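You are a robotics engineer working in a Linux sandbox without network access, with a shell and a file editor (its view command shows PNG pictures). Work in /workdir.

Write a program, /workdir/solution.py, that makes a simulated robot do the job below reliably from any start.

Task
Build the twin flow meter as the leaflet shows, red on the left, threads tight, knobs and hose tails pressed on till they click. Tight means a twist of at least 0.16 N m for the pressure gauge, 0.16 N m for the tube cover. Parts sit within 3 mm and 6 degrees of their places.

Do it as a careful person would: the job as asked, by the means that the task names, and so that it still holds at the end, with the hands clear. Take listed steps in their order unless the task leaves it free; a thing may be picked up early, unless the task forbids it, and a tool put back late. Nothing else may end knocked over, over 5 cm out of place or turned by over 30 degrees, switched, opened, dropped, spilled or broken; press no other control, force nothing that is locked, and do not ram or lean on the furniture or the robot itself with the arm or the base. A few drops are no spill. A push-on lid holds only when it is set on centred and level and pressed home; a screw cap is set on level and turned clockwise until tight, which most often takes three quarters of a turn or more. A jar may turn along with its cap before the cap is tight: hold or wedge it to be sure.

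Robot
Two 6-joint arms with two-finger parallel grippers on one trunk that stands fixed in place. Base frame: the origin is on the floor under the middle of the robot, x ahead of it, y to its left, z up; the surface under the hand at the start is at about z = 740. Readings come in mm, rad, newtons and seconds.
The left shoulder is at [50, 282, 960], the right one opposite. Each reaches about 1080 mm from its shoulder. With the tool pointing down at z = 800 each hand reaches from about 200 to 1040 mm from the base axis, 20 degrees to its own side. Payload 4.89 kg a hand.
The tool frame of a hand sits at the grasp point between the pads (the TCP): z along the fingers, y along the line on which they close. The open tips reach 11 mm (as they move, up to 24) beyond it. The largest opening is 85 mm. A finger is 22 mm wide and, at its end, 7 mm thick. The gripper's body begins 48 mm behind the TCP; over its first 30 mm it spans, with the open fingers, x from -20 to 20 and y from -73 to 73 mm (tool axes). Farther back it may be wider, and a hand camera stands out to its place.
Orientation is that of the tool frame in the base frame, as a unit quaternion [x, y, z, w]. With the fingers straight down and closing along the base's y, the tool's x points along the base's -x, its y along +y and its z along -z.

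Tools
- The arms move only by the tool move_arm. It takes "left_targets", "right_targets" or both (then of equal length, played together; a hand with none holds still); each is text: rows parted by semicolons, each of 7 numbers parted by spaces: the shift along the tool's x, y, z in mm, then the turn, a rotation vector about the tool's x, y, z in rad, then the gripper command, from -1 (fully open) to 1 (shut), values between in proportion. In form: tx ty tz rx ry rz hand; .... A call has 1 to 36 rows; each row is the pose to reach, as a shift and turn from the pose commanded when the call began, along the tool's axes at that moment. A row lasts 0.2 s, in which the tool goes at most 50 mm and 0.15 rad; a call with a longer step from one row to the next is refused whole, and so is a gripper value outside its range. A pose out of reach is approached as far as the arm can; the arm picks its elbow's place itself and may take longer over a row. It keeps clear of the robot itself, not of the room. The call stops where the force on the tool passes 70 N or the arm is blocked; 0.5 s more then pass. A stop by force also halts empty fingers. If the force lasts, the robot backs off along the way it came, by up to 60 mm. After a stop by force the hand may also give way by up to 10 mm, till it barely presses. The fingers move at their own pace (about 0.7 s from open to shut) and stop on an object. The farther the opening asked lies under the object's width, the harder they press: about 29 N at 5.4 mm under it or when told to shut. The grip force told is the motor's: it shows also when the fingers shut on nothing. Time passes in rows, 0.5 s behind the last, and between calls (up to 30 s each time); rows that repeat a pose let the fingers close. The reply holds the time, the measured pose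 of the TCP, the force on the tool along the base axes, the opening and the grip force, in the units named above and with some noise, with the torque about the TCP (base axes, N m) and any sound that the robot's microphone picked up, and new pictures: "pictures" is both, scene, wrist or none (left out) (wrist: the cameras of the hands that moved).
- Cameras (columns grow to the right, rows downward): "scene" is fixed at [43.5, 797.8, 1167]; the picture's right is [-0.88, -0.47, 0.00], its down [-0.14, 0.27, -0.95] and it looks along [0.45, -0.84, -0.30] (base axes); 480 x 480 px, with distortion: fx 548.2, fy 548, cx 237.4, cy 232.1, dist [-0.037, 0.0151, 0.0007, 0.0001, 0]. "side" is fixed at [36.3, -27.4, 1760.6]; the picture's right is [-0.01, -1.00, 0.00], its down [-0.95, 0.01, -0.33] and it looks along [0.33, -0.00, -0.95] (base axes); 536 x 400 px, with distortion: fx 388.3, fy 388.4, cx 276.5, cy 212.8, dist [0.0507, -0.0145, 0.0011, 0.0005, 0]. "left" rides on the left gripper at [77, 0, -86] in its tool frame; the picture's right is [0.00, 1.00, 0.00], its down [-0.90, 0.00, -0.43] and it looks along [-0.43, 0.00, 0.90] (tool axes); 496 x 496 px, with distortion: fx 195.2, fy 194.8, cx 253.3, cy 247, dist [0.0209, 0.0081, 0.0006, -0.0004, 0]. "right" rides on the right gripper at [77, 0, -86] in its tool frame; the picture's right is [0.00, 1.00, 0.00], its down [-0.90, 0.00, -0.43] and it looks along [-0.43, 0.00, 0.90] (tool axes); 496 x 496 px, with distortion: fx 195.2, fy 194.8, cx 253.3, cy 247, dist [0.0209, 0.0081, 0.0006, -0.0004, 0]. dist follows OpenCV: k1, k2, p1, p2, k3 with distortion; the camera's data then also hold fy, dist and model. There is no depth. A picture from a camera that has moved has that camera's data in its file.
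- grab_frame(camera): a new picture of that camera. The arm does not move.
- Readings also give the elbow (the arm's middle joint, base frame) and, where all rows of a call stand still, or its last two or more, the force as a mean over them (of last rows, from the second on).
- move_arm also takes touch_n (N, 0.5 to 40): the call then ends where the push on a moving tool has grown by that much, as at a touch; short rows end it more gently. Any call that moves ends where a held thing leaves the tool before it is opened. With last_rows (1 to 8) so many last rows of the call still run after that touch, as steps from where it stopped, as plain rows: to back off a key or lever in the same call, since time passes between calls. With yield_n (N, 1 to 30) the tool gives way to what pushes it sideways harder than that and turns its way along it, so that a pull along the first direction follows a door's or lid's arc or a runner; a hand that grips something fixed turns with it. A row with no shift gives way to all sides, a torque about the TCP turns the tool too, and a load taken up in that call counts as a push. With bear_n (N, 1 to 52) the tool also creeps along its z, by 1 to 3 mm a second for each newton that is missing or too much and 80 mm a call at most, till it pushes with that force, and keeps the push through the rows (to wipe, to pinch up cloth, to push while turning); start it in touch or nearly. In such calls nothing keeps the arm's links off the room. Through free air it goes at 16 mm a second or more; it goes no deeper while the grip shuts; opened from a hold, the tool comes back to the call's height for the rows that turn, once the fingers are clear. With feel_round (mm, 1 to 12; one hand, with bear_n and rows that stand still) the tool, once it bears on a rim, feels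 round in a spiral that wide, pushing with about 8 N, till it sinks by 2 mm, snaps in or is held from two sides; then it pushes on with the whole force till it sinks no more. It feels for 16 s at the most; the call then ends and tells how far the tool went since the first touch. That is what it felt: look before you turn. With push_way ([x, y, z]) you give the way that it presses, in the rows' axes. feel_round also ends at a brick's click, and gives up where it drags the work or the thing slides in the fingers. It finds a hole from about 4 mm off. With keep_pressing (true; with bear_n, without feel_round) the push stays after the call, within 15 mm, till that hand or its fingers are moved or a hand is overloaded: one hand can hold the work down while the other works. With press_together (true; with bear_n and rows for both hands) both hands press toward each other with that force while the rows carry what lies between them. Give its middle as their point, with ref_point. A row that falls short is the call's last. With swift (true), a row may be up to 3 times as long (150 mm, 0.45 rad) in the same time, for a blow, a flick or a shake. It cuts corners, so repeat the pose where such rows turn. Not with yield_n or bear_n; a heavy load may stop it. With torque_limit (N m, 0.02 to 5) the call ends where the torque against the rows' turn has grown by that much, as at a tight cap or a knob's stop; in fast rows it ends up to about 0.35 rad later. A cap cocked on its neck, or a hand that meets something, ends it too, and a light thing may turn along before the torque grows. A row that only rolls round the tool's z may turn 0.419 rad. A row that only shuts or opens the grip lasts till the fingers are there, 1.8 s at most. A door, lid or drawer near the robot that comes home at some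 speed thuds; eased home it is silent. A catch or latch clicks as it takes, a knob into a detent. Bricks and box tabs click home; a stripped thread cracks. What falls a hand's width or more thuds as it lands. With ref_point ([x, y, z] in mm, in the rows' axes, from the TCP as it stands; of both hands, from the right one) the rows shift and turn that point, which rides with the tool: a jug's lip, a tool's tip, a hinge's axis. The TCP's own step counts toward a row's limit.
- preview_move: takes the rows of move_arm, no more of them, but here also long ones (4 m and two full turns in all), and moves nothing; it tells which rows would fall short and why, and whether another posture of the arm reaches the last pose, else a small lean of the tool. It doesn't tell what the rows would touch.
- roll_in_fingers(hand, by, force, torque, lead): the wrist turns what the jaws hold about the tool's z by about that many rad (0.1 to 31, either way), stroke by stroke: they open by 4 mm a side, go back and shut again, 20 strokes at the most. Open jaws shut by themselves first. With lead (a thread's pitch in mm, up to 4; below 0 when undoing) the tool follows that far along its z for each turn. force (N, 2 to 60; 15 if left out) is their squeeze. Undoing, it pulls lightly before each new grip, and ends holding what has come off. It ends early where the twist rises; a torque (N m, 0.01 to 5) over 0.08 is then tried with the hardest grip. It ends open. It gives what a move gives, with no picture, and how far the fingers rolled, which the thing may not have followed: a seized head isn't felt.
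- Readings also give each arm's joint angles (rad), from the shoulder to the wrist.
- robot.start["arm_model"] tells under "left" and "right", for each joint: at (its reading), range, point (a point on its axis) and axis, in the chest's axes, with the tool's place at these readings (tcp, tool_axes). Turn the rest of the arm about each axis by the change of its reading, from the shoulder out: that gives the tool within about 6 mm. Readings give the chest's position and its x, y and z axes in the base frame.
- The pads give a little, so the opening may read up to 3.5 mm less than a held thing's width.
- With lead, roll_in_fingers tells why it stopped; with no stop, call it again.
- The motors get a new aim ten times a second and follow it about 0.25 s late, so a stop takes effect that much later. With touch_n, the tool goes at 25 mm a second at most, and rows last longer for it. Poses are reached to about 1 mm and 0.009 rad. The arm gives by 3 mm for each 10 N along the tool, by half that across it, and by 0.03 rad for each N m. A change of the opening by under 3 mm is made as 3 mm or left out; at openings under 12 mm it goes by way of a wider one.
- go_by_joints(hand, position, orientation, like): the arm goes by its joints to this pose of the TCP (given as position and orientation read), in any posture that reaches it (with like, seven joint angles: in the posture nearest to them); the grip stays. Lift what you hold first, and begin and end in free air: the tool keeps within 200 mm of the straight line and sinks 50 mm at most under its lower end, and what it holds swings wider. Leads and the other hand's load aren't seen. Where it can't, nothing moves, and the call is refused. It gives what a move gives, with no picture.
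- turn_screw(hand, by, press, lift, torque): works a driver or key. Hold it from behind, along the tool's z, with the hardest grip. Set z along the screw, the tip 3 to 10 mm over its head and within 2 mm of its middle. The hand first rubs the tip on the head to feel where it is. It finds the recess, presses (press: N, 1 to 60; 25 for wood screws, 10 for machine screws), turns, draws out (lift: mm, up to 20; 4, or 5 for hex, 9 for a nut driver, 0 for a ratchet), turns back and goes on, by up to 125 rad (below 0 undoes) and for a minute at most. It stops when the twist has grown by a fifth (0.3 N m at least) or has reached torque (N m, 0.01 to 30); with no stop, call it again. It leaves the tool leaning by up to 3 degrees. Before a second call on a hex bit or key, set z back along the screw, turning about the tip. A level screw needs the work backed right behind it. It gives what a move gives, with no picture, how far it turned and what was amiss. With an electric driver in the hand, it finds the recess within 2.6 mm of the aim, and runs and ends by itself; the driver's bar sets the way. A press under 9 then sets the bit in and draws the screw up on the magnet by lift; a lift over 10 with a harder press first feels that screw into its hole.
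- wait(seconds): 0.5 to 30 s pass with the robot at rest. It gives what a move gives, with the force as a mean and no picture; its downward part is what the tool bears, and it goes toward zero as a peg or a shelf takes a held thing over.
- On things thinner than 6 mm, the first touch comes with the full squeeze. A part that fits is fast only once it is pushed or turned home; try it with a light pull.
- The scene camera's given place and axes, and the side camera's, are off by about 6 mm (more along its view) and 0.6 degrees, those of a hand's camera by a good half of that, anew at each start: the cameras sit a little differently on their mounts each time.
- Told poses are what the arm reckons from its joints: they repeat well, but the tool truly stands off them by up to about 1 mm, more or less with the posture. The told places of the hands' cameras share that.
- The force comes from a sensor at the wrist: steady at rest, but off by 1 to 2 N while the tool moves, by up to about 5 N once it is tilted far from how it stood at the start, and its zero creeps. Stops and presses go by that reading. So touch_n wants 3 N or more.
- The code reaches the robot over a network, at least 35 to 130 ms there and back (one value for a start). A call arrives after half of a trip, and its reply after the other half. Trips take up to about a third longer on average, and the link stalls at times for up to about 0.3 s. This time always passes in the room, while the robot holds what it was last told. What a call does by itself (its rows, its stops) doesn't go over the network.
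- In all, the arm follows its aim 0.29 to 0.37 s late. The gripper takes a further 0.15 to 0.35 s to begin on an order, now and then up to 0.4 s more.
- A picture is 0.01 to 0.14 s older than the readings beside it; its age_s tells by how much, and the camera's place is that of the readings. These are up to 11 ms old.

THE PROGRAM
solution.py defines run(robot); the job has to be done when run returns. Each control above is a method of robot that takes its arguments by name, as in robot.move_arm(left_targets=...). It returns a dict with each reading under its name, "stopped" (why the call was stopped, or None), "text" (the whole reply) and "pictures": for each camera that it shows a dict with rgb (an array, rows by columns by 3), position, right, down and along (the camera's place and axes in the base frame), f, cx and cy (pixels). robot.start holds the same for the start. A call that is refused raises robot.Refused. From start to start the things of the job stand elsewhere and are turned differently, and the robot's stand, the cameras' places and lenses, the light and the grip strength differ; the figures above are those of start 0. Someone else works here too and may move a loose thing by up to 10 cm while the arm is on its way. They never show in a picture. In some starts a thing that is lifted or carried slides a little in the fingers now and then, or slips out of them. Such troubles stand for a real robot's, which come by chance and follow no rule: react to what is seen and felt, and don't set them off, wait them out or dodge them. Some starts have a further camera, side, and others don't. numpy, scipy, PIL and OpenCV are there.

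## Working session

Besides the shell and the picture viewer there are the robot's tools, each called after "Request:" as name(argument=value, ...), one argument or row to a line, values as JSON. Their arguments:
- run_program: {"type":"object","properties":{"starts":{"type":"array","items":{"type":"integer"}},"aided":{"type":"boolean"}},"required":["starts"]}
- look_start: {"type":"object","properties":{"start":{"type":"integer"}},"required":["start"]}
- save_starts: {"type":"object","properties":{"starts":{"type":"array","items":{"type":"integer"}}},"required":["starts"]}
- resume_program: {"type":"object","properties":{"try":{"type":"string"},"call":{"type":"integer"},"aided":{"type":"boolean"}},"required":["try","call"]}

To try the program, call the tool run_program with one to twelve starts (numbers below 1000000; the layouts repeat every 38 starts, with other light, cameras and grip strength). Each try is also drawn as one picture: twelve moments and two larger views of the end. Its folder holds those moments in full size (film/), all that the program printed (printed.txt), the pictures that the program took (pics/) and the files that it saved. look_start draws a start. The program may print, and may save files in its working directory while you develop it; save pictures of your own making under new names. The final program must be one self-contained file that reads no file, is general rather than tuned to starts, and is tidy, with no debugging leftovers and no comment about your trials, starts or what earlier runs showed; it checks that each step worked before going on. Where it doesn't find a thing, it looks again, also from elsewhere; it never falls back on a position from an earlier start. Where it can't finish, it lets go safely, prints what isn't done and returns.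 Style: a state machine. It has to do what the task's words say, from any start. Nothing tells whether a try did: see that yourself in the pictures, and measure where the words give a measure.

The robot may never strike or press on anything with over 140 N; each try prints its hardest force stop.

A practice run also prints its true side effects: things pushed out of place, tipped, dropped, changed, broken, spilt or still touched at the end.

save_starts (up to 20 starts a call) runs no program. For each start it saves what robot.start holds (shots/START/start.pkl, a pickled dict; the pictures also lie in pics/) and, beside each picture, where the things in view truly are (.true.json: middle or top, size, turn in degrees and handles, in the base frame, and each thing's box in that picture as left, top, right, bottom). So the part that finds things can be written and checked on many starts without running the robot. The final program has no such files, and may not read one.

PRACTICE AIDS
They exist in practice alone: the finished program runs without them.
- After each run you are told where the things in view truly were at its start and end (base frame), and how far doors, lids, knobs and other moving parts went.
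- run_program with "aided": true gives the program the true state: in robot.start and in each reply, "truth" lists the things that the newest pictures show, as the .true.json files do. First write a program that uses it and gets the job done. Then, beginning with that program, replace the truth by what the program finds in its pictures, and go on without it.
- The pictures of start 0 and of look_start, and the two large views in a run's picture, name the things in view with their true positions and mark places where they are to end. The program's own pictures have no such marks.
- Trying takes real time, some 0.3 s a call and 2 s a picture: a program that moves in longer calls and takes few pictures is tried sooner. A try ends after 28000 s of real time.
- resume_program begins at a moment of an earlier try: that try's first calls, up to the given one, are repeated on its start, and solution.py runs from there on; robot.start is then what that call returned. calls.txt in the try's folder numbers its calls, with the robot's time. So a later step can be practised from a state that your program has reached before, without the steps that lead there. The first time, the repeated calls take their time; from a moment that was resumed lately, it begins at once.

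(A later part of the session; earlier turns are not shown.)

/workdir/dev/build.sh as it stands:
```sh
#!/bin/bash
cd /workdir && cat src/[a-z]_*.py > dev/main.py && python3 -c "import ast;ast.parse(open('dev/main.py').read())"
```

Request:
run_program(
  starts=[3],
  aided=true,
)

```text
start 3: the program ran to its end; ended at 134 s after 140 calls; force stops 0; side effects: none; picture: runs/032_start3/film.png
truly, at the start (base frame, mm): sintered filter middle [357.0, 161.0, 759.0], turned 100.0 degrees; flow tube middle [498.0, 110.0, 792.0], turned -90.0 degrees; red float middle [287.0, -188.0, 759.0], turned -169.0 degrees; flow tube middle [498.0, -110.0, 792.0], turned -90.0 degrees; green float middle [361.0, 224.0, 749.0], turned 102.0 degrees; pressure gauge middle [495.0, -50.0, 771.0], turned 137.0 degrees; tube cover middle [433.0, 189.0, 768.0], turned 134.0 degrees; red valve knob middle [352.0, -187.0, 759.0], turned -133.0 degrees; hose tail middle [519.0, 181.0, 758.0], turned 87.0 degrees; tube cover middle [447.0, -174.0, 769.0], turned -125.0 degrees; green valve knob middle [302.0, 162.0, 759.0], turned 179.0 degrees; hose tail middle [391.0, -135.0, 758.0], turned 169.0 degrees; room light switch middle [736.0, 320.0, 1148.0], turned to 8.0 degrees (shut -8.0, open 8.0); torch leaflet middle [642.0, 435.0, 873.0], turned -90.0 degrees; light wall switch middle [736.0, 120.0, 1148.0], turned to 8.0 degrees (shut -8.0, open 8.0); wire liner middle [490.0, 330.0, 794.0], turned -90.0 degrees
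truly, at the end (base frame, mm): sintered filter middle [357.0, 161.0, 759.0], turned 100.0 degrees; flow tube middle [498.0, 110.0, 792.0], turned -90.0 degrees; red float middle [287.0, -188.0, 759.0], turned -169.0 degrees; flow tube middle [498.0, -110.0, 792.0], turned -90.0 degrees; green float middle [361.0, 224.0, 749.0], turned 102.0 degrees; pressure gauge middle [495.0, -50.0, 771.0], turned 137.0 degrees; tube cover middle [433.0, 189.0, 768.0], turned 134.0 degrees; red valve knob middle [342.0, 45.0, 803.0], turned -147.0 degrees; hose tail middle [519.0, 181.0, 758.0], turned 87.0 degrees; tube cover middle [447.0, -174.0, 769.0], turned -125.0 degrees; green valve knob middle [342.0, -45.0, 803.0], turned 165.0 degrees; hose tail middle [391.0, -135.0, 758.0], turned 169.0 degrees; retaining knob middle [373.0, -457.0, 836.0], turned -90.0 degrees; retaining knob middle [373.0, -373.0, 836.0], turned -90.0 degrees; wire drive leaflet middle [642.0, -435.0, 873.0], turned -90.0 degrees; torch leaflet middle [642.0, 435.0, 873.0], turned -90.0 degrees
truly, parts that move: room light switch turns from -8 (shut) to 8 (open) degrees: 8 at the start, 8 to 8 on the way, 8 at the end; light wall switch turns from -8 (shut) to 8 (open) degrees: 8 at the start, 8 to 8 on the way, 8 at the end
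calibrate: the views of the block disagree
The flow meter is built.
```

```bash
cd /workdir; bash dev/build.sh; cp dev/main.py solution.py; wc -l solution.py; awk 'length>120' solution.py | wc -l; grep -nE "open\(|pickle|truth|imwrite|import (os|sys|time)|TODO|debug|start [0-9]" solution.py; grep -n "print(" solution.py; grep -nE "^\s*#|  # " solution.py | grep -v -- "# ----" | cut -c1-150; md5sum solution.py
```

```text
2168 solution.py
0
1583:                print(f"{state.name.lower()}: {trouble}")
1585:        print("Not done: " + ", ".join(map(str, self.steps)) if self.steps else "The flow meter is built.")
36:# Geometry
122:# The kit: shapes of the parts and of the block
139:    marker_index: int        # of the piece by whose colour it is spotted
140:    least_quality: float     # how like the pictures it must be to count as found
141:    end_grip: float          # height of the finger tips when it is held from its top
142:    side_grips: tuple        # heights of the pads' middle when it is held from the side to be passed on
143:    most_lean: float         # degrees by which it may lean and still be taken from its top
144:    sunk: float = 0          # height up to which its holder hides it
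145:    symmetric: bool = False  # whether either end may go down
204:    seen_in: tuple = ()      # the views that show it where it is
246:# The block's frame has its origin in the middle of its top, x toward the inlet and y to the left.
266:    approach: float      # where it is brought to, clear of everything
267:    rim: float           # where it rests if it misses its way in
268:    entered: float       # where a light push brings it, or where it is let go to drop in
303:# Arms and grippers
314:BODY_BOXES = [((-20, 20), (-30, 30), (-95, -48)),      # the palm
315:              ((-40, 40), (-40, 40), (-290, -90)),     # the gripper's body and the wrist
316:              ((38, 95), (-17, 17), (-122, -78)),      # the camera on its arm
317:              ((-56, -20), (-19, 19), (-122, -77))]    # the box opposite to it
555:# Pictures
558:# Ranges of hue (degrees), saturation and value, after white balance.
575:MAT_BRIGHTNESS = 140     # pictures that show the blue mat darker than this are brightened
576:USEFUL_ROWS = 376        # below these, a hand camera sees only its gripper
735:# Finding the block
813:# Finding the parts
816:# Clear plastic draws what is behind it toward a grey; in judging that, brightness counts less than colour.
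1008:# The bench
1011:# The bench's frame has its origin in the middle of the blue mat's top, with x away from the robot.
1020:PRINT_HEIGHT = 25.0      # up to which a small mark on a mat can seem to rise
1266:# Choosing grasps and placements
1283:    width: float         # of the part between the pads
1284:    gap: float           # opening on the way in
1285:    standoff: float      # length of the straight way in
1499:# The job
1505:MOST_TROUBLES = 14       # for one step
1506:MOST_MISSES = 4          # of a seat, before the part is put down and taken anew
1507:EASY_GRASP = 70.0        # cost above which it may pay to clear the way first
1510:TIGHT = 0.25             # N m
1511:THREAD_LEAD = 0.21       # mm for each rad
1512:LEAST_TURN = 14.0        # before which a thread cannot be home
1553:    cleared: int = 0         # parts that were taken out of the way
1554:    misses: int = 0          # of the seat, with the present grasp
1555:    shunned: tuple = ()      # hands and orientations that failed
1556:    barred: tuple = ()       # poses that were tried for putting a part down
c2f9059441e8386382f27d38617a96bc  solution.py
```

Request:
run_program(
  starts=[362,363,364,365,366,367,368,369,370,371],
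)

```text
start 362: the program ran to its end; ended at 772 s after 529 calls; force stops 0; side effects: none; picture: runs/033_start362/film.png
truly, at the start (base frame, mm): sintered filter middle [279.0, 80.0, 749.0], turned -13.0 degrees; flow tube middle [498.0, 160.0, 792.0], turned -90.0 degrees; red float middle [415.0, -85.0, 759.0], turned -81.0 degrees; flow tube middle [498.0, -60.0, 792.0], turned -90.0 degrees; green float middle [278.0, 252.0, 749.0], turned -123.0 degrees; pressure gauge middle [487.0, -5.0, 771.0], turned -179.0 degrees; tube cover middle [377.0, 268.0, 764.0], turned 98.0 degrees; red valve knob middle [340.0, -98.0, 759.0], turned -97.0 degrees; hose tail middle [496.0, 201.0, 758.0], turned 152.0 degrees; tube cover middle [490.0, -125.0, 801.0], turned -90.0 degrees; green valve knob middle [319.0, 199.0, 759.0], turned 7.0 degrees; hose tail middle [411.0, -168.0, 754.0], turned -14.0 degrees; room light switch middle [736.0, 370.0, 1148.0], turned to 8.0 degrees (shut -8.0, open 8.0); light wall switch middle [736.0, 170.0, 1148.0], turned to 8.0 degrees (shut -8.0, open 8.0); torch leaflet middle [642.0, 485.0, 873.0], turned -90.0 degrees; wire liner middle [490.0, 380.0, 794.0], turned -90.0 degrees
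truly, at the end (base frame, mm): sintered filter middle [389.0, 49.0, 795.0], turned -36.0 degrees; flow tube middle [393.0, -17.0, 828.0], turned -120.0 degrees; red float middle [394.0, 116.0, 817.0], turned -40.0 degrees; flow tube middle [394.0, 116.0, 828.0], turned -75.0 degrees; green float middle [393.0, -18.0, 817.0], turned -158.0 degrees; pressure gauge middle [390.0, 49.0, 827.0], turned -157.0 degrees; tube cover middle [393.0, -17.0, 838.0], turned 100.0 degrees; red valve knob middle [342.0, 95.0, 803.0], turned -83.0 degrees; hose tail middle [341.0, -38.0, 811.0], turned 82.0 degrees; tube cover middle [394.0, 115.0, 838.0], turned -125.0 degrees; green valve knob middle [341.0, 5.0, 803.0], turned -24.0 degrees; hose tail middle [342.0, 138.0, 811.0], turned -128.0 degrees; retaining knob middle [373.0, -407.0, 836.0], turned -90.0 degrees; wire liner middle [490.0, 380.0, 794.0], turned -90.0 degrees; torch leaflet middle [642.0, 485.0, 873.0], turned -90.0 degrees; burnt drive roll middle [373.0, -407.0, 815.0], turned -90.0 degrees
truly, parts that move: room light switch turns from -8 (shut) to 8 (open) degrees: 8 at the start, 8 to 8 on the way, 8 at the end; light wall switch turns from -8 (shut) to 8 (open) degrees: 8 at the start, 8 to 8 on the way, 8 at the end
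The flow meter is built.

start 363: the program ran to its end; ended at 558 s after 414 calls; force stops 0; side effects: none; picture: runs/033_start363/film.png
truly, at the start (base frame, mm): sintered filter middle [274.0, -205.0, 749.0], turned 176.0 degrees; flow tube middle [498.0, 10.0, 792.0], turned -90.0 degrees; red float middle [412.0, -244.0, 759.0], turned -133.0 degrees; flow tube middle [498.0, -210.0, 792.0], turned -90.0 degrees; green float middle [296.0, -33.0, 759.0], turned -17.0 degrees; pressure gauge middle [319.0, 56.0, 771.0], turned -165.0 degrees; tube cover middle [490.0, 75.0, 801.0], turned -90.0 degrees; red valve knob middle [337.0, -264.0, 759.0], turned -90.0 degrees; hose tail middle [392.0, 64.0, 758.0], turned 117.0 degrees; tube cover middle [490.0, -275.0, 801.0], turned -90.0 degrees; green valve knob middle [322.0, 120.0, 755.0], turned -126.0 degrees; hose tail middle [475.0, -138.0, 758.0], turned 8.0 degrees; light wall switch middle [736.0, 20.0, 1148.0], turned to 8.0 degrees (shut -8.0, open 8.0); wire drive leaflet middle [642.0, -535.0, 873.0], turned -90.0 degrees; flow meter leaflet middle [642.0, -100.0, 873.0], turned -90.0 degrees; room light switch middle [736.0, 220.0, 1148.0], turned to 8.0 degrees (shut -8.0, open 8.0)
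truly, at the end (base frame, mm): sintered filter middle [390.0, -99.0, 795.0], turned -176.0 degrees; flow tube middle [394.0, -34.0, 828.0], turned -90.0 degrees; red float middle [394.0, -36.0, 817.0], turned -117.0 degrees; flow tube middle [394.0, -166.0, 828.0], turned -75.0 degrees; green float middle [395.0, -165.0, 817.0], turned -28.0 degrees; pressure gauge middle [390.0, -100.0, 827.0], turned -171.0 degrees; tube cover middle [394.0, -166.0, 838.0], turned -110.0 degrees; red valve knob middle [343.0, -55.0, 803.0], turned -105.0 degrees; hose tail middle [343.0, -12.0, 811.0], turned -120.0 degrees; tube cover middle [395.0, -34.0, 838.0], turned -50.0 degrees; green valve knob middle [342.0, -145.0, 803.0], turned -131.0 degrees; hose tail middle [342.0, -188.0, 811.0], turned -136.0 degrees; retaining knob middle [373.0, -473.0, 836.0], turned -90.0 degrees; torch neck middle [450.0, 450.0, 805.0], turned -90.0 degrees; rusty drive roll middle [373.0, -473.0, 815.0], turned -90.0 degrees; retaining knob middle [373.0, -557.0, 836.0], turned -90.0 degrees
truly, parts that move: light wall switch turns from -8 (shut) to 8 (open) degrees: 8 at the start, 8 to 8 on the way, 8 at the end; room light switch turns from -8 (shut) to 8 (open) degrees: 8 at the start, 8 to 8 on the way, 8 at the end
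The flow meter is built.

start 364: the program ran to its end; ended at 661 s after 493 calls; force stops 0; side effects: none; picture: runs/033_start364/film.png
truly, at the start (base frame, mm): sintered filter middle [453.0, -109.0, 759.0], turned -159.0 degrees; flow tube middle [448.0, 60.0, 792.0], turned -90.0 degrees; red float middle [245.0, -160.0, 759.0], turned 23.0 degrees; flow tube middle [448.0, -160.0, 792.0], turned -90.0 degrees; green float middle [224.0, 161.0, 749.0], turned -35.0 degrees; pressure gauge middle [333.0, 143.0, 771.0], turned 128.0 degrees; tube cover middle [440.0, 125.0, 801.0], turned -90.0 degrees; red valve knob middle [222.0, -279.0, 754.0], turned -1.0 degrees; hose tail middle [404.0, 21.0, 758.0], turned -94.0 degrees; tube cover middle [300.0, -241.0, 768.0], turned 121.0 degrees; green valve knob middle [254.0, 108.0, 759.0], turned 65.0 degrees; hose tail middle [352.0, -219.0, 758.0], turned -149.0 degrees; light wall switch middle [686.0, 70.0, 1148.0], turned to 8.0 degrees (shut -8.0, open 8.0); wire drive leaflet middle [592.0, -485.0, 873.0], turned -90.0 degrees; room light switch middle [686.0, 270.0, 1148.0], turned to 8.0 degrees (shut -8.0, open 8.0); retaining knob middle [323.0, -423.0, 836.0], turned -90.0 degrees
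truly, at the end (base frame, mm): sintered filter middle [340.0, -49.0, 795.0], turned -129.0 degrees; flow tube middle [344.0, 17.0, 828.0], turned -104.0 degrees; red float middle [344.0, 16.0, 817.0], turned 13.0 degrees; flow tube middle [344.0, -115.0, 828.0], turned -72.0 degrees; green float middle [344.0, -115.0, 817.0], turned -66.0 degrees; pressure gauge middle [340.0, -49.0, 827.0], turned 121.0 degrees; tube cover middle [345.0, 17.0, 838.0], turned -97.0 degrees; red valve knob middle [292.0, -4.0, 803.0], turned 36.0 degrees; hose tail middle [293.0, 39.0, 811.0], turned 120.0 degrees; tube cover middle [344.0, -115.0, 838.0], turned -82.0 degrees; green valve knob middle [292.0, -94.0, 803.0], turned 47.0 degrees; hose tail middle [292.0, -137.0, 811.0], turned -76.0 degrees; retaining knob middle [323.0, -423.0, 836.0], turned -90.0 degrees; retaining knob middle [323.0, -507.0, 836.0], turned -90.0 degrees; wire drive leaflet middle [592.0, -485.0, 873.0], turned -90.0 degrees; rusty drive roll middle [323.0, -423.0, 815.0], turned -90.0 degrees
truly, parts that move: light wall switch turns from -8 (shut) to 8 (open) degrees: 8 at the start, 8 to 8 on the way, 8 at the end; room light switch turns from -8 (shut) to 8 (open) degrees: 8 at the start, 8 to 8 on the way, 8 at the end
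inspect: the hose tail is not where it was
The flow meter is built.

start 365: the program ran to its end; ended at 558 s after 420 calls; force stops 0; side effects: none; picture: runs/033_start365/film.png
truly, at the start (base frame, mm): sintered filter middle [296.0, -133.0, 759.0], turned 130.0 degrees; flow tube middle [448.0, 110.0, 792.0], turned -90.0 degrees; red float middle [221.0, 10.0, 745.0], turned 89.0 degrees; flow tube middle [448.0, -110.0, 792.0], turned -90.0 degrees; green float middle [222.0, -88.0, 749.0], turned 161.0 degrees; pressure gauge middle [435.0, -24.0, 771.0], turned 10.0 degrees; tube cover middle [440.0, 175.0, 801.0], turned -90.0 degrees; red valve knob middle [240.0, -158.0, 759.0], turned -60.0 degrees; hose tail middle [380.0, 143.0, 775.0], turned -90.0 degrees; tube cover middle [440.0, -175.0, 801.0], turned -90.0 degrees; green valve knob middle [248.0, 220.0, 754.0], turned -64.0 degrees; hose tail middle [346.0, -147.0, 758.0], turned -128.0 degrees; light wall switch middle [686.0, 120.0, 1148.0], turned to 8.0 degrees (shut -8.0, open 8.0); retaining knob middle [323.0, -373.0, 836.0], turned -90.0 degrees; rusty drive roll middle [323.0, -373.0, 815.0], turned -90.0 degrees; wire drive leaflet middle [592.0, -435.0, 873.0], turned -90.0 degrees
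truly, at the end (base frame, mm): sintered filter middle [339.0, -1.0, 795.0], turned 149.0 degrees; flow tube middle [344.0, -66.0, 828.0], turned -120.0 degrees; red float middle [345.0, 67.0, 817.0], turned 62.0 degrees; flow tube middle [344.0, 66.0, 828.0], turned -75.0 degrees; green float middle [343.0, -67.0, 817.0], turned 168.0 degrees; pressure gauge middle [340.0, 0.0, 827.0], turned 32.0 degrees; tube cover middle [344.0, -66.0, 838.0], turned -118.0 degrees; red valve knob middle [292.0, 45.0, 803.0], turned -1.0 degrees; hose tail middle [292.0, 88.0, 811.0], turned -105.0 degrees; tube cover middle [344.0, 66.0, 838.0], turned -49.0 degrees; green valve knob middle [292.0, -45.0, 803.0], turned -74.0 degrees; hose tail middle [292.0, -88.0, 811.0], turned 107.0 degrees; retaining knob middle [323.0, -457.0, 836.0], turned -90.0 degrees; retaining knob middle [323.0, -373.0, 836.0], turned -90.0 degrees; torch leaflet middle [592.0, 435.0, 873.0], turned -90.0 degrees; wire drive leaflet middle [592.0, -435.0, 873.0], turned -90.0 degrees
truly, parts that move: light wall switch turns from -8 (shut) to 8 (open) degrees: 8 at the start, 8 to 8 on the way, 8 at the end
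The flow meter is built.

start 366: the program ran to its end; ended at 762 s after 560 calls; force stops 0; side effects: none; picture: runs/033_start366/film.png
truly, at the start (base frame, mm): sintered filter middle [221.0, -59.0, 749.0], turned 33.0 degrees; flow tube middle [448.0, 60.0, 792.0], turned -90.0 degrees; red float middle [410.0, -115.0, 759.0], turned -19.0 degrees; flow tube middle [448.0, -160.0, 792.0], turned -90.0 degrees; green float middle [314.0, 91.0, 759.0], turned 97.0 degrees; pressure gauge middle [445.0, -50.0, 775.0], turned -90.0 degrees; tube cover middle [249.0, 194.0, 769.0], turned -79.0 degrees; red valve knob middle [225.0, -199.0, 754.0], turned 152.0 degrees; hose tail middle [420.0, 110.0, 758.0], turned -35.0 degrees; tube cover middle [440.0, -225.0, 801.0], turned -90.0 degrees; green valve knob middle [224.0, 114.0, 754.0], turned -80.0 degrees; hose tail middle [321.0, -215.0, 758.0], turned 0.0 degrees; light wall switch middle [686.0, 70.0, 1148.0], turned to 8.0 degrees (shut -8.0, open 8.0); wire liner middle [440.0, 280.0, 794.0], turned -90.0 degrees; push-on nozzle middle [430.0, 210.0, 780.0], turned -90.0 degrees; flow meter leaflet middle [592.0, -50.0, 873.0], turned -90.0 degrees
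truly, at the end (base frame, mm): sintered filter middle [340.0, -50.0, 795.0], turned 57.0 degrees; flow tube middle [343.0, 16.0, 828.0], turned -91.0 degrees; red float middle [343.0, 15.0, 817.0], turned 10.0 degrees; flow tube middle [344.0, -115.0, 828.0], turned -75.0 degrees; green float middle [343.0, -115.0, 817.0], turned 123.0 degrees; pressure gauge middle [340.0, -49.0, 827.0], turned -95.0 degrees; tube cover middle [344.0, -115.0, 838.0], turned 91.0 degrees; red valve knob middle [292.0, -4.0, 803.0], turned -141.0 degrees; hose tail middle [292.0, -137.0, 811.0], turned -76.0 degrees; tube cover middle [344.0, 17.0, 838.0], turned -54.0 degrees; green valve knob middle [292.0, -94.0, 803.0], turned -84.0 degrees; hose tail middle [292.0, 39.0, 811.0], turned 120.0 degrees; retaining knob middle [323.0, -423.0, 836.0], turned -90.0 degrees; retaining knob middle [323.0, -507.0, 836.0], turned -90.0 degrees; rusty drive roll middle [323.0, -423.0, 815.0], turned -90.0 degrees; wire drive leaflet middle [592.0, -485.0, 873.0], turned -90.0 degrees
truly, parts that move: light wall switch turns from -8 (shut) to 8 (open) degrees: 8 at the start, 8 to 8 on the way, 8 at the end
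inspect: the hose tail is not where it was
pick: the part slipped out of the fingers
seat: the left tube cover did not go in
The flow meter is built.

start 367: the program ran to its end; ended at 621 s after 452 calls; force stops 0; side effects: none; picture: runs/033_start367/film.png
truly, at the start (base frame, mm): sintered filter middle [268.0, -146.0, 749.0], turned -94.0 degrees; flow tube middle [498.0, 110.0, 792.0], turned -90.0 degrees; red float middle [298.0, -214.0, 745.0], turned -174.0 degrees; flow tube middle [498.0, -110.0, 792.0], turned -90.0 degrees; green float middle [385.0, 130.0, 759.0], turned 74.0 degrees; pressure gauge middle [495.0, 0.0, 775.0], turned -90.0 degrees; tube cover middle [490.0, 175.0, 801.0], turned -90.0 degrees; red valve knob middle [383.0, -160.0, 759.0], turned -99.0 degrees; hose tail middle [430.0, 143.0, 775.0], turned -90.0 degrees; tube cover middle [458.0, -190.0, 768.0], turned 174.0 degrees; green valve knob middle [368.0, 199.0, 759.0], turned 78.0 degrees; hose tail middle [466.0, -61.0, 758.0], turned -57.0 degrees; light wall switch middle [736.0, 120.0, 1148.0], turned to 8.0 degrees (shut -8.0, open 8.0); room light switch middle [736.0, 320.0, 1148.0], turned to 8.0 degrees (shut -8.0, open 8.0); wire drive leaflet middle [642.0, -435.0, 873.0], turned -90.0 degrees; retaining knob middle [373.0, -373.0, 836.0], turned -90.0 degrees
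truly, at the end (base frame, mm): flow tube middle [394.0, -66.0, 828.0], turned -105.0 degrees; red float middle [394.0, 66.0, 817.0], turned 41.0 degrees; flow tube middle [394.0, 67.0, 828.0], turned -75.0 degrees; green float middle [393.0, -66.0, 817.0], turned 39.0 degrees; pressure gauge middle [390.0, 1.0, 827.0], turned -80.0 degrees; tube cover middle [394.0, 67.0, 838.0], turned -94.0 degrees; red valve knob middle [342.0, 45.0, 803.0], turned -18.0 degrees; hose tail middle [342.0, 88.0, 811.0], turned -91.0 degrees; tube cover middle [394.0, -65.0, 838.0], turned -124.0 degrees; green valve knob middle [342.0, -45.0, 803.0], turned 49.0 degrees; hose tail middle [342.0, -88.0, 811.0], turned 113.0 degrees; retaining knob middle [373.0, -457.0, 836.0], turned -90.0 degrees; retaining knob middle [373.0, -373.0, 836.0], turned -90.0 degrees; wire drive leaflet middle [642.0, -435.0, 873.0], turned -90.0 degrees; burnt drive roll middle [373.0, -457.0, 815.0], turned -90.0 degrees; torch leaflet middle [642.0, 435.0, 873.0], turned -90.0 degrees
truly, parts that move: light wall switch turns from -8 (shut) to 8 (open) degrees: 8 at the start, 8 to 8 on the way, 8 at the end; room light switch turns from -8 (shut) to 8 (open) degrees: 8 at the start, 8 to 8 on the way, 8 at the end
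The flow meter is built.

start 368: the program ran to its end; ended at 524 s after 414 calls; force stops 0; side effects: none; picture: runs/033_start368/film.png
truly, at the start (base frame, mm): sintered filter middle [354.0, 108.0, 759.0], turned 140.0 degrees; flow tube middle [448.0, 60.0, 792.0], turned -90.0 degrees; red float middle [242.0, -130.0, 759.0], turned -34.0 degrees; flow tube middle [448.0, -160.0, 792.0], turned -90.0 degrees; green float middle [439.0, 3.0, 759.0], turned -97.0 degrees; pressure gauge middle [445.0, -50.0, 775.0], turned -90.0 degrees; tube cover middle [440.0, 125.0, 801.0], turned -90.0 degrees; red valve knob middle [388.0, -251.0, 759.0], turned -175.0 degrees; hose tail middle [291.0, 134.0, 758.0], turned 6.0 degrees; tube cover middle [440.0, -225.0, 801.0], turned -90.0 degrees; green valve knob middle [223.0, 138.0, 754.0], turned 52.0 degrees; hose tail middle [349.0, -195.0, 758.0], turned 174.0 degrees; light wall switch middle [686.0, 70.0, 1148.0], turned to 8.0 degrees (shut -8.0, open 8.0); room light switch middle [686.0, 270.0, 1148.0], turned to 8.0 degrees (shut -8.0, open 8.0); wire drive leaflet middle [595.0, -483.0, 873.0], turned -90.0 degrees; wire liner middle [440.0, 280.0, 794.0], turned -90.0 degrees
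truly, at the end (base frame, mm): sintered filter middle [339.0, -50.0, 795.0], turned 110.0 degrees; flow tube middle [345.0, 16.0, 828.0], turned -105.0 degrees; red float middle [346.0, 17.0, 817.0], turned -28.0 degrees; flow tube middle [342.0, -117.0, 828.0], turned -75.0 degrees; green float middle [341.0, -116.0, 817.0], turned -74.0 degrees; pressure gauge middle [339.0, -50.0, 827.0], turned -80.0 degrees; tube cover middle [342.0, -116.0, 838.0], turned -109.0 degrees; red valve knob middle [292.0, -4.0, 803.0], turned -133.0 degrees; hose tail middle [293.0, 39.0, 811.0], turned 119.0 degrees; tube cover middle [345.0, 16.0, 838.0], turned -50.0 degrees; green valve knob middle [291.0, -94.0, 803.0], turned 47.0 degrees; hose tail middle [290.0, -137.0, 811.0], turned -137.0 degrees; retaining knob middle [323.0, -423.0, 836.0], turned -90.0 degrees; retaining knob middle [323.0, -507.0, 836.0], turned -90.0 degrees; rusty drive roll middle [323.0, -423.0, 815.0], turned -90.0 degrees; wire drive leaflet middle [595.0, -483.0, 873.0], turned -90.0 degrees
truly, parts that move: light wall switch turns from -8 (shut) to 8 (open) degrees: 8 at the start, 8 to 8 on the way, 8 at the end; room light switch turns from -8 (shut) to 8 (open) degrees: 8 at the start, 8 to 8 on the way, 8 at the end
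The flow meter is built.

start 369: the program ran to its end; ended at 878 s after 582 calls; force stops 0; side effects: none; picture: runs/033_start369/film.png
truly, at the start (base frame, mm): sintered filter middle [229.0, -64.0, 749.0], turned 114.0 degrees; flow tube middle [448.0, 60.0, 792.0], turned -90.0 degrees; red float middle [228.0, -219.0, 749.0], turned 92.0 degrees; flow tube middle [448.0, -160.0, 792.0], turned -90.0 degrees; green float middle [311.0, 169.0, 745.0], turned -178.0 degrees; pressure gauge middle [445.0, -50.0, 775.0], turned -90.0 degrees; tube cover middle [238.0, 187.0, 768.0], turned 67.0 degrees; red valve knob middle [226.0, -166.0, 755.0], turned -146.0 degrees; hose tail middle [443.0, 17.0, 758.0], turned 154.0 degrees; tube cover middle [293.0, -245.0, 769.0], turned 13.0 degrees; green valve knob middle [259.0, 124.0, 759.0], turned -101.0 degrees; hose tail middle [423.0, -210.0, 759.0], turned 145.0 degrees; flow meter leaflet middle [592.0, -50.0, 873.0], turned -90.0 degrees; wire drive leaflet middle [592.0, -485.0, 873.0], turned -90.0 degrees; retaining knob middle [323.0, -423.0, 836.0], turned -90.0 degrees; rusty drive roll middle [323.0, -423.0, 815.0], turned -90.0 degrees
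truly, at the end (base frame, mm): sintered filter middle [340.0, -50.0, 795.0], turned 105.0 degrees; flow tube middle [343.0, -116.0, 828.0], turned -105.0 degrees; red float middle [343.0, 16.0, 817.0], turned 108.0 degrees; flow tube middle [344.0, 17.0, 828.0], turned -60.0 degrees; green float middle [343.0, -117.0, 817.0], turned 136.0 degrees; pressure gauge middle [340.0, -49.0, 827.0], turned -78.0 degrees; tube cover middle [344.0, 17.0, 838.0], turned -83.0 degrees; red valve knob middle [292.0, -4.0, 803.0], turned -170.0 degrees; hose tail middle [292.0, 39.0, 811.0], turned 122.0 degrees; tube cover middle [344.0, -115.0, 838.0], turned -61.0 degrees; green valve knob middle [292.0, -94.0, 803.0], turned -111.0 degrees; hose tail middle [292.0, -137.0, 811.0], turned -135.0 degrees; retaining knob middle [323.0, -423.0, 836.0], turned -90.0 degrees; retaining knob middle [323.0, -507.0, 836.0], turned -90.0 degrees; wire drive leaflet middle [592.0, -485.0, 873.0], turned -90.0 degrees; rusty drive roll middle [323.0, -423.0, 815.0], turned -90.0 degrees
hand_over: the hands met on the way in
The flow meter is built.

start 370: the program ran to its end; ended at 643 s after 454 calls; force stops 0; side effects: none; picture: runs/033_start370/film.png
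truly, at the start (base frame, mm): sintered filter middle [474.0, -92.0, 759.0], turned -79.0 degrees; flow tube middle [498.0, 160.0, 792.0], turned -90.0 degrees; red float middle [282.0, -169.0, 749.0], turned 168.0 degrees; flow tube middle [498.0, -60.0, 792.0], turned -90.0 degrees; green float middle [491.0, 115.0, 759.0], turned 128.0 degrees; pressure gauge middle [495.0, 50.0, 775.0], turned -90.0 degrees; tube cover middle [490.0, 225.0, 801.0], turned -90.0 degrees; red valve knob middle [334.0, -105.0, 759.0], turned -77.0 degrees; hose tail middle [432.0, 307.0, 758.0], turned 17.0 degrees; tube cover middle [411.0, -138.0, 769.0], turned 102.0 degrees; green valve knob middle [276.0, 231.0, 755.0], turned 76.0 degrees; hose tail middle [481.0, -12.0, 758.0], turned 26.0 degrees; light wall switch middle [736.0, 170.0, 1148.0], turned to 8.0 degrees (shut -8.0, open 8.0); push-on nozzle middle [480.0, 310.0, 780.0], turned -90.0 degrees; flow meter leaflet middle [642.0, 50.0, 873.0], turned -90.0 degrees; wire liner middle [490.0, 380.0, 794.0], turned -90.0 degrees
truly, at the end (base frame, mm): sintered filter middle [388.0, 50.0, 795.0], turned -53.0 degrees; flow tube middle [393.0, -16.0, 828.0], turned -120.0 degrees; red float middle [393.0, 115.0, 817.0], turned 169.0 degrees; flow tube middle [393.0, 116.0, 828.0], turned -75.0 degrees; green float middle [393.0, -15.0, 817.0], turned 122.0 degrees; pressure gauge middle [389.0, 50.0, 827.0], turned -81.0 degrees; tube cover middle [394.0, 116.0, 838.0], turned -98.0 degrees; red valve knob middle [342.0, 95.0, 803.0], turned -79.0 degrees; hose tail middle [342.0, 138.0, 811.0], turned 120.0 degrees; tube cover middle [393.0, -16.0, 838.0], turned -98.0 degrees; green valve knob middle [341.0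, 5.0, 803.0], turned 8.0 degrees; hose tail middle [341.0, -38.0, 811.0], turned -120.0 degrees; retaining knob middle [373.0, -407.0, 836.0], turned -90.0 degrees; wire liner middle [490.0, 380.0, 794.0], turned -90.0 degrees; torch leaflet middle [642.0, 485.0, 873.0], turned -90.0 degrees; burnt drive roll middle [373.0, -407.0, 815.0], turned -90.0 degrees
truly, parts that move: light wall switch turns from -8 (shut) to 8 (open) degrees: 8 at the start, 8 to 8 on the way, 8 at the end; room light switch turns from -8 (shut) to 8 (open) degrees: 8 at the start, 8 to 8 on the way, 8 at the end
The flow meter is built.

start 371: the program ran to its end; ended at 672 s after 523 calls; force stops 0; side effects: none; picture: runs/033_start371/film.png
truly, at the start (base frame, mm): sintered filter middle [293.0, 174.0, 749.0], turned 69.0 degrees; flow tube middle [448.0, 60.0, 792.0], turned -90.0 degrees; red float middle [221.0, -29.0, 749.0], turned 69.0 degrees; flow tube middle [448.0, -160.0, 792.0], turned -90.0 degrees; green float middle [398.0, 168.0, 745.0], turned 3.0 degrees; pressure gauge middle [441.0, -75.0, 771.0], turned -134.0 degrees; tube cover middle [440.0, 125.0, 801.0], turned -90.0 degrees; red valve knob middle [352.0, -198.0, 759.0], turned 118.0 degrees; hose tail middle [333.0, 96.0, 758.0], turned -85.0 degrees; tube cover middle [234.0, -139.0, 768.0], turned 119.0 degrees; green valve knob middle [241.0, 170.0, 754.0], turned -54.0 degrees; hose tail middle [425.0, -190.0, 758.0], turned -28.0 degrees; light wall switch middle [686.0, 70.0, 1148.0], turned to 8.0 degrees (shut -8.0, open 8.0); wire drive leaflet middle [592.0, -485.0, 873.0], turned -90.0 degrees; wire liner middle [440.0, 280.0, 794.0], turned -90.0 degrees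; push-on nozzle middle [430.0, 210.0, 780.0], turned -90.0 degrees
truly, at the end (base frame, mm): flow tube middle [344.0, 16.0, 828.0], turned -105.0 degrees; red float middle [345.0, 16.0, 817.0], turned 100.0 degrees; flow tube middle [344.0, -115.0, 828.0], turned -75.0 degrees; green float middle [344.0, -116.0, 817.0], turned -166.0 degrees; pressure gauge middle [340.0, -49.0, 827.0], turned -125.0 degrees; tube cover middle [344.0, 17.0, 838.0], turned -95.0 degrees; red valve knob middle [292.0, -4.0, 803.0], turned 178.0 degrees; hose tail middle [292.0, 39.0, 811.0], turned 120.0 degrees; tube cover middle [344.0, -115.0, 838.0], turned -112.0 degrees; green valve knob middle [292.0, -94.0, 803.0], turned -59.0 degrees; hose tail middle [292.0, -137.0, 811.0], turned -135.0 degrees; retaining knob middle [323.0, -423.0, 836.0], turned -90.0 degrees; retaining knob middle [323.0, -507.0, 836.0], turned -90.0 degrees; rusty drive roll middle [323.0, -423.0, 815.0], turned -90.0 degrees; wire drive leaflet middle [592.0, -485.0, 873.0], turned -90.0 degrees; burnt drive roll middle [323.0, -507.0, 815.0], turned -90.0 degrees
truly, parts that move: light wall switch turns from -8 (shut) to 8 (open) degrees: 8 at the start, 8 to 8 on the way, 8 at the end
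inspect: the green float is not where it was
The flow meter is built.
```

```bash
cd /workdir && md5sum solution.py dev/main.py && wc -l solution.py && grep -n "open(\|pickle\|np.load\|imread\|imwrite\|truth" solution.py; grep -n "print(" solution.py; ls runs | tail -15; ls runs/033_start367 runs/033_start371; ls runs/033_start367/film runs/033_start371/film; for s in 362 363 364 365 366 367 368 369 370 371; do echo "== $s"; cat runs/033_start$s/printed.txt; done
```

```text
c2f9059441e8386382f27d38617a96bc  solution.py
c2f9059441e8386382f27d38617a96bc  dev/main.py
2168 solution.py
1583:                print(f"{state.name.lower()}: {trouble}")
1585:        print("Not done: " + ", ".join(map(str, self.steps)) if self.steps else "The flow meter is built.")
031_start358
031_start359
031_start360
031_start361
032_start3
033_start362
033_start363
033_start364
033_start365
033_start366
033_start367
033_start368
033_start369
033_start370
033_start371
runs/033_start367:
calls.txt
film
film.png
pics
printed.txt
solution.py

runs/033_start371:
calls.txt
film
film.png
pics
printed.txt
solution.py
runs/033_start367/film:
00_0s.png
01_22s.png
02_61s.png
03_92s.png
04_118s.png
05_149s.png
06_192s.png
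07_243s.png
08_306s.png
09_406s.png
10_504s.png
11_621s.png

runs/033_start371/film:
00_0s.png
01_25s.png
02_61s.png
03_101s.png
04_129s.png
05_165s.png
06_208s.png
07_259s.png
08_322s.png
09_442s.png
10_548s.png
11_672s.png
== 362
The flow meter is built.
== 363
The flow meter is built.
== 364
inspect: the hose tail is not where it was
The flow meter is built.
== 365
The flow meter is built.
== 366
inspect: the hose tail is not where it was
pick: the part slipped out of the fingers
seat: the left tube cover did not go in
The flow meter is built.
== 367
The flow meter is built.
== 368
The flow meter is built.
== 369
hand_over: the hands met on the way in
The flow meter is built.
== 370
The flow meter is built.
== 371
inspect: the green float is not where it was
The flow meter is built.
```

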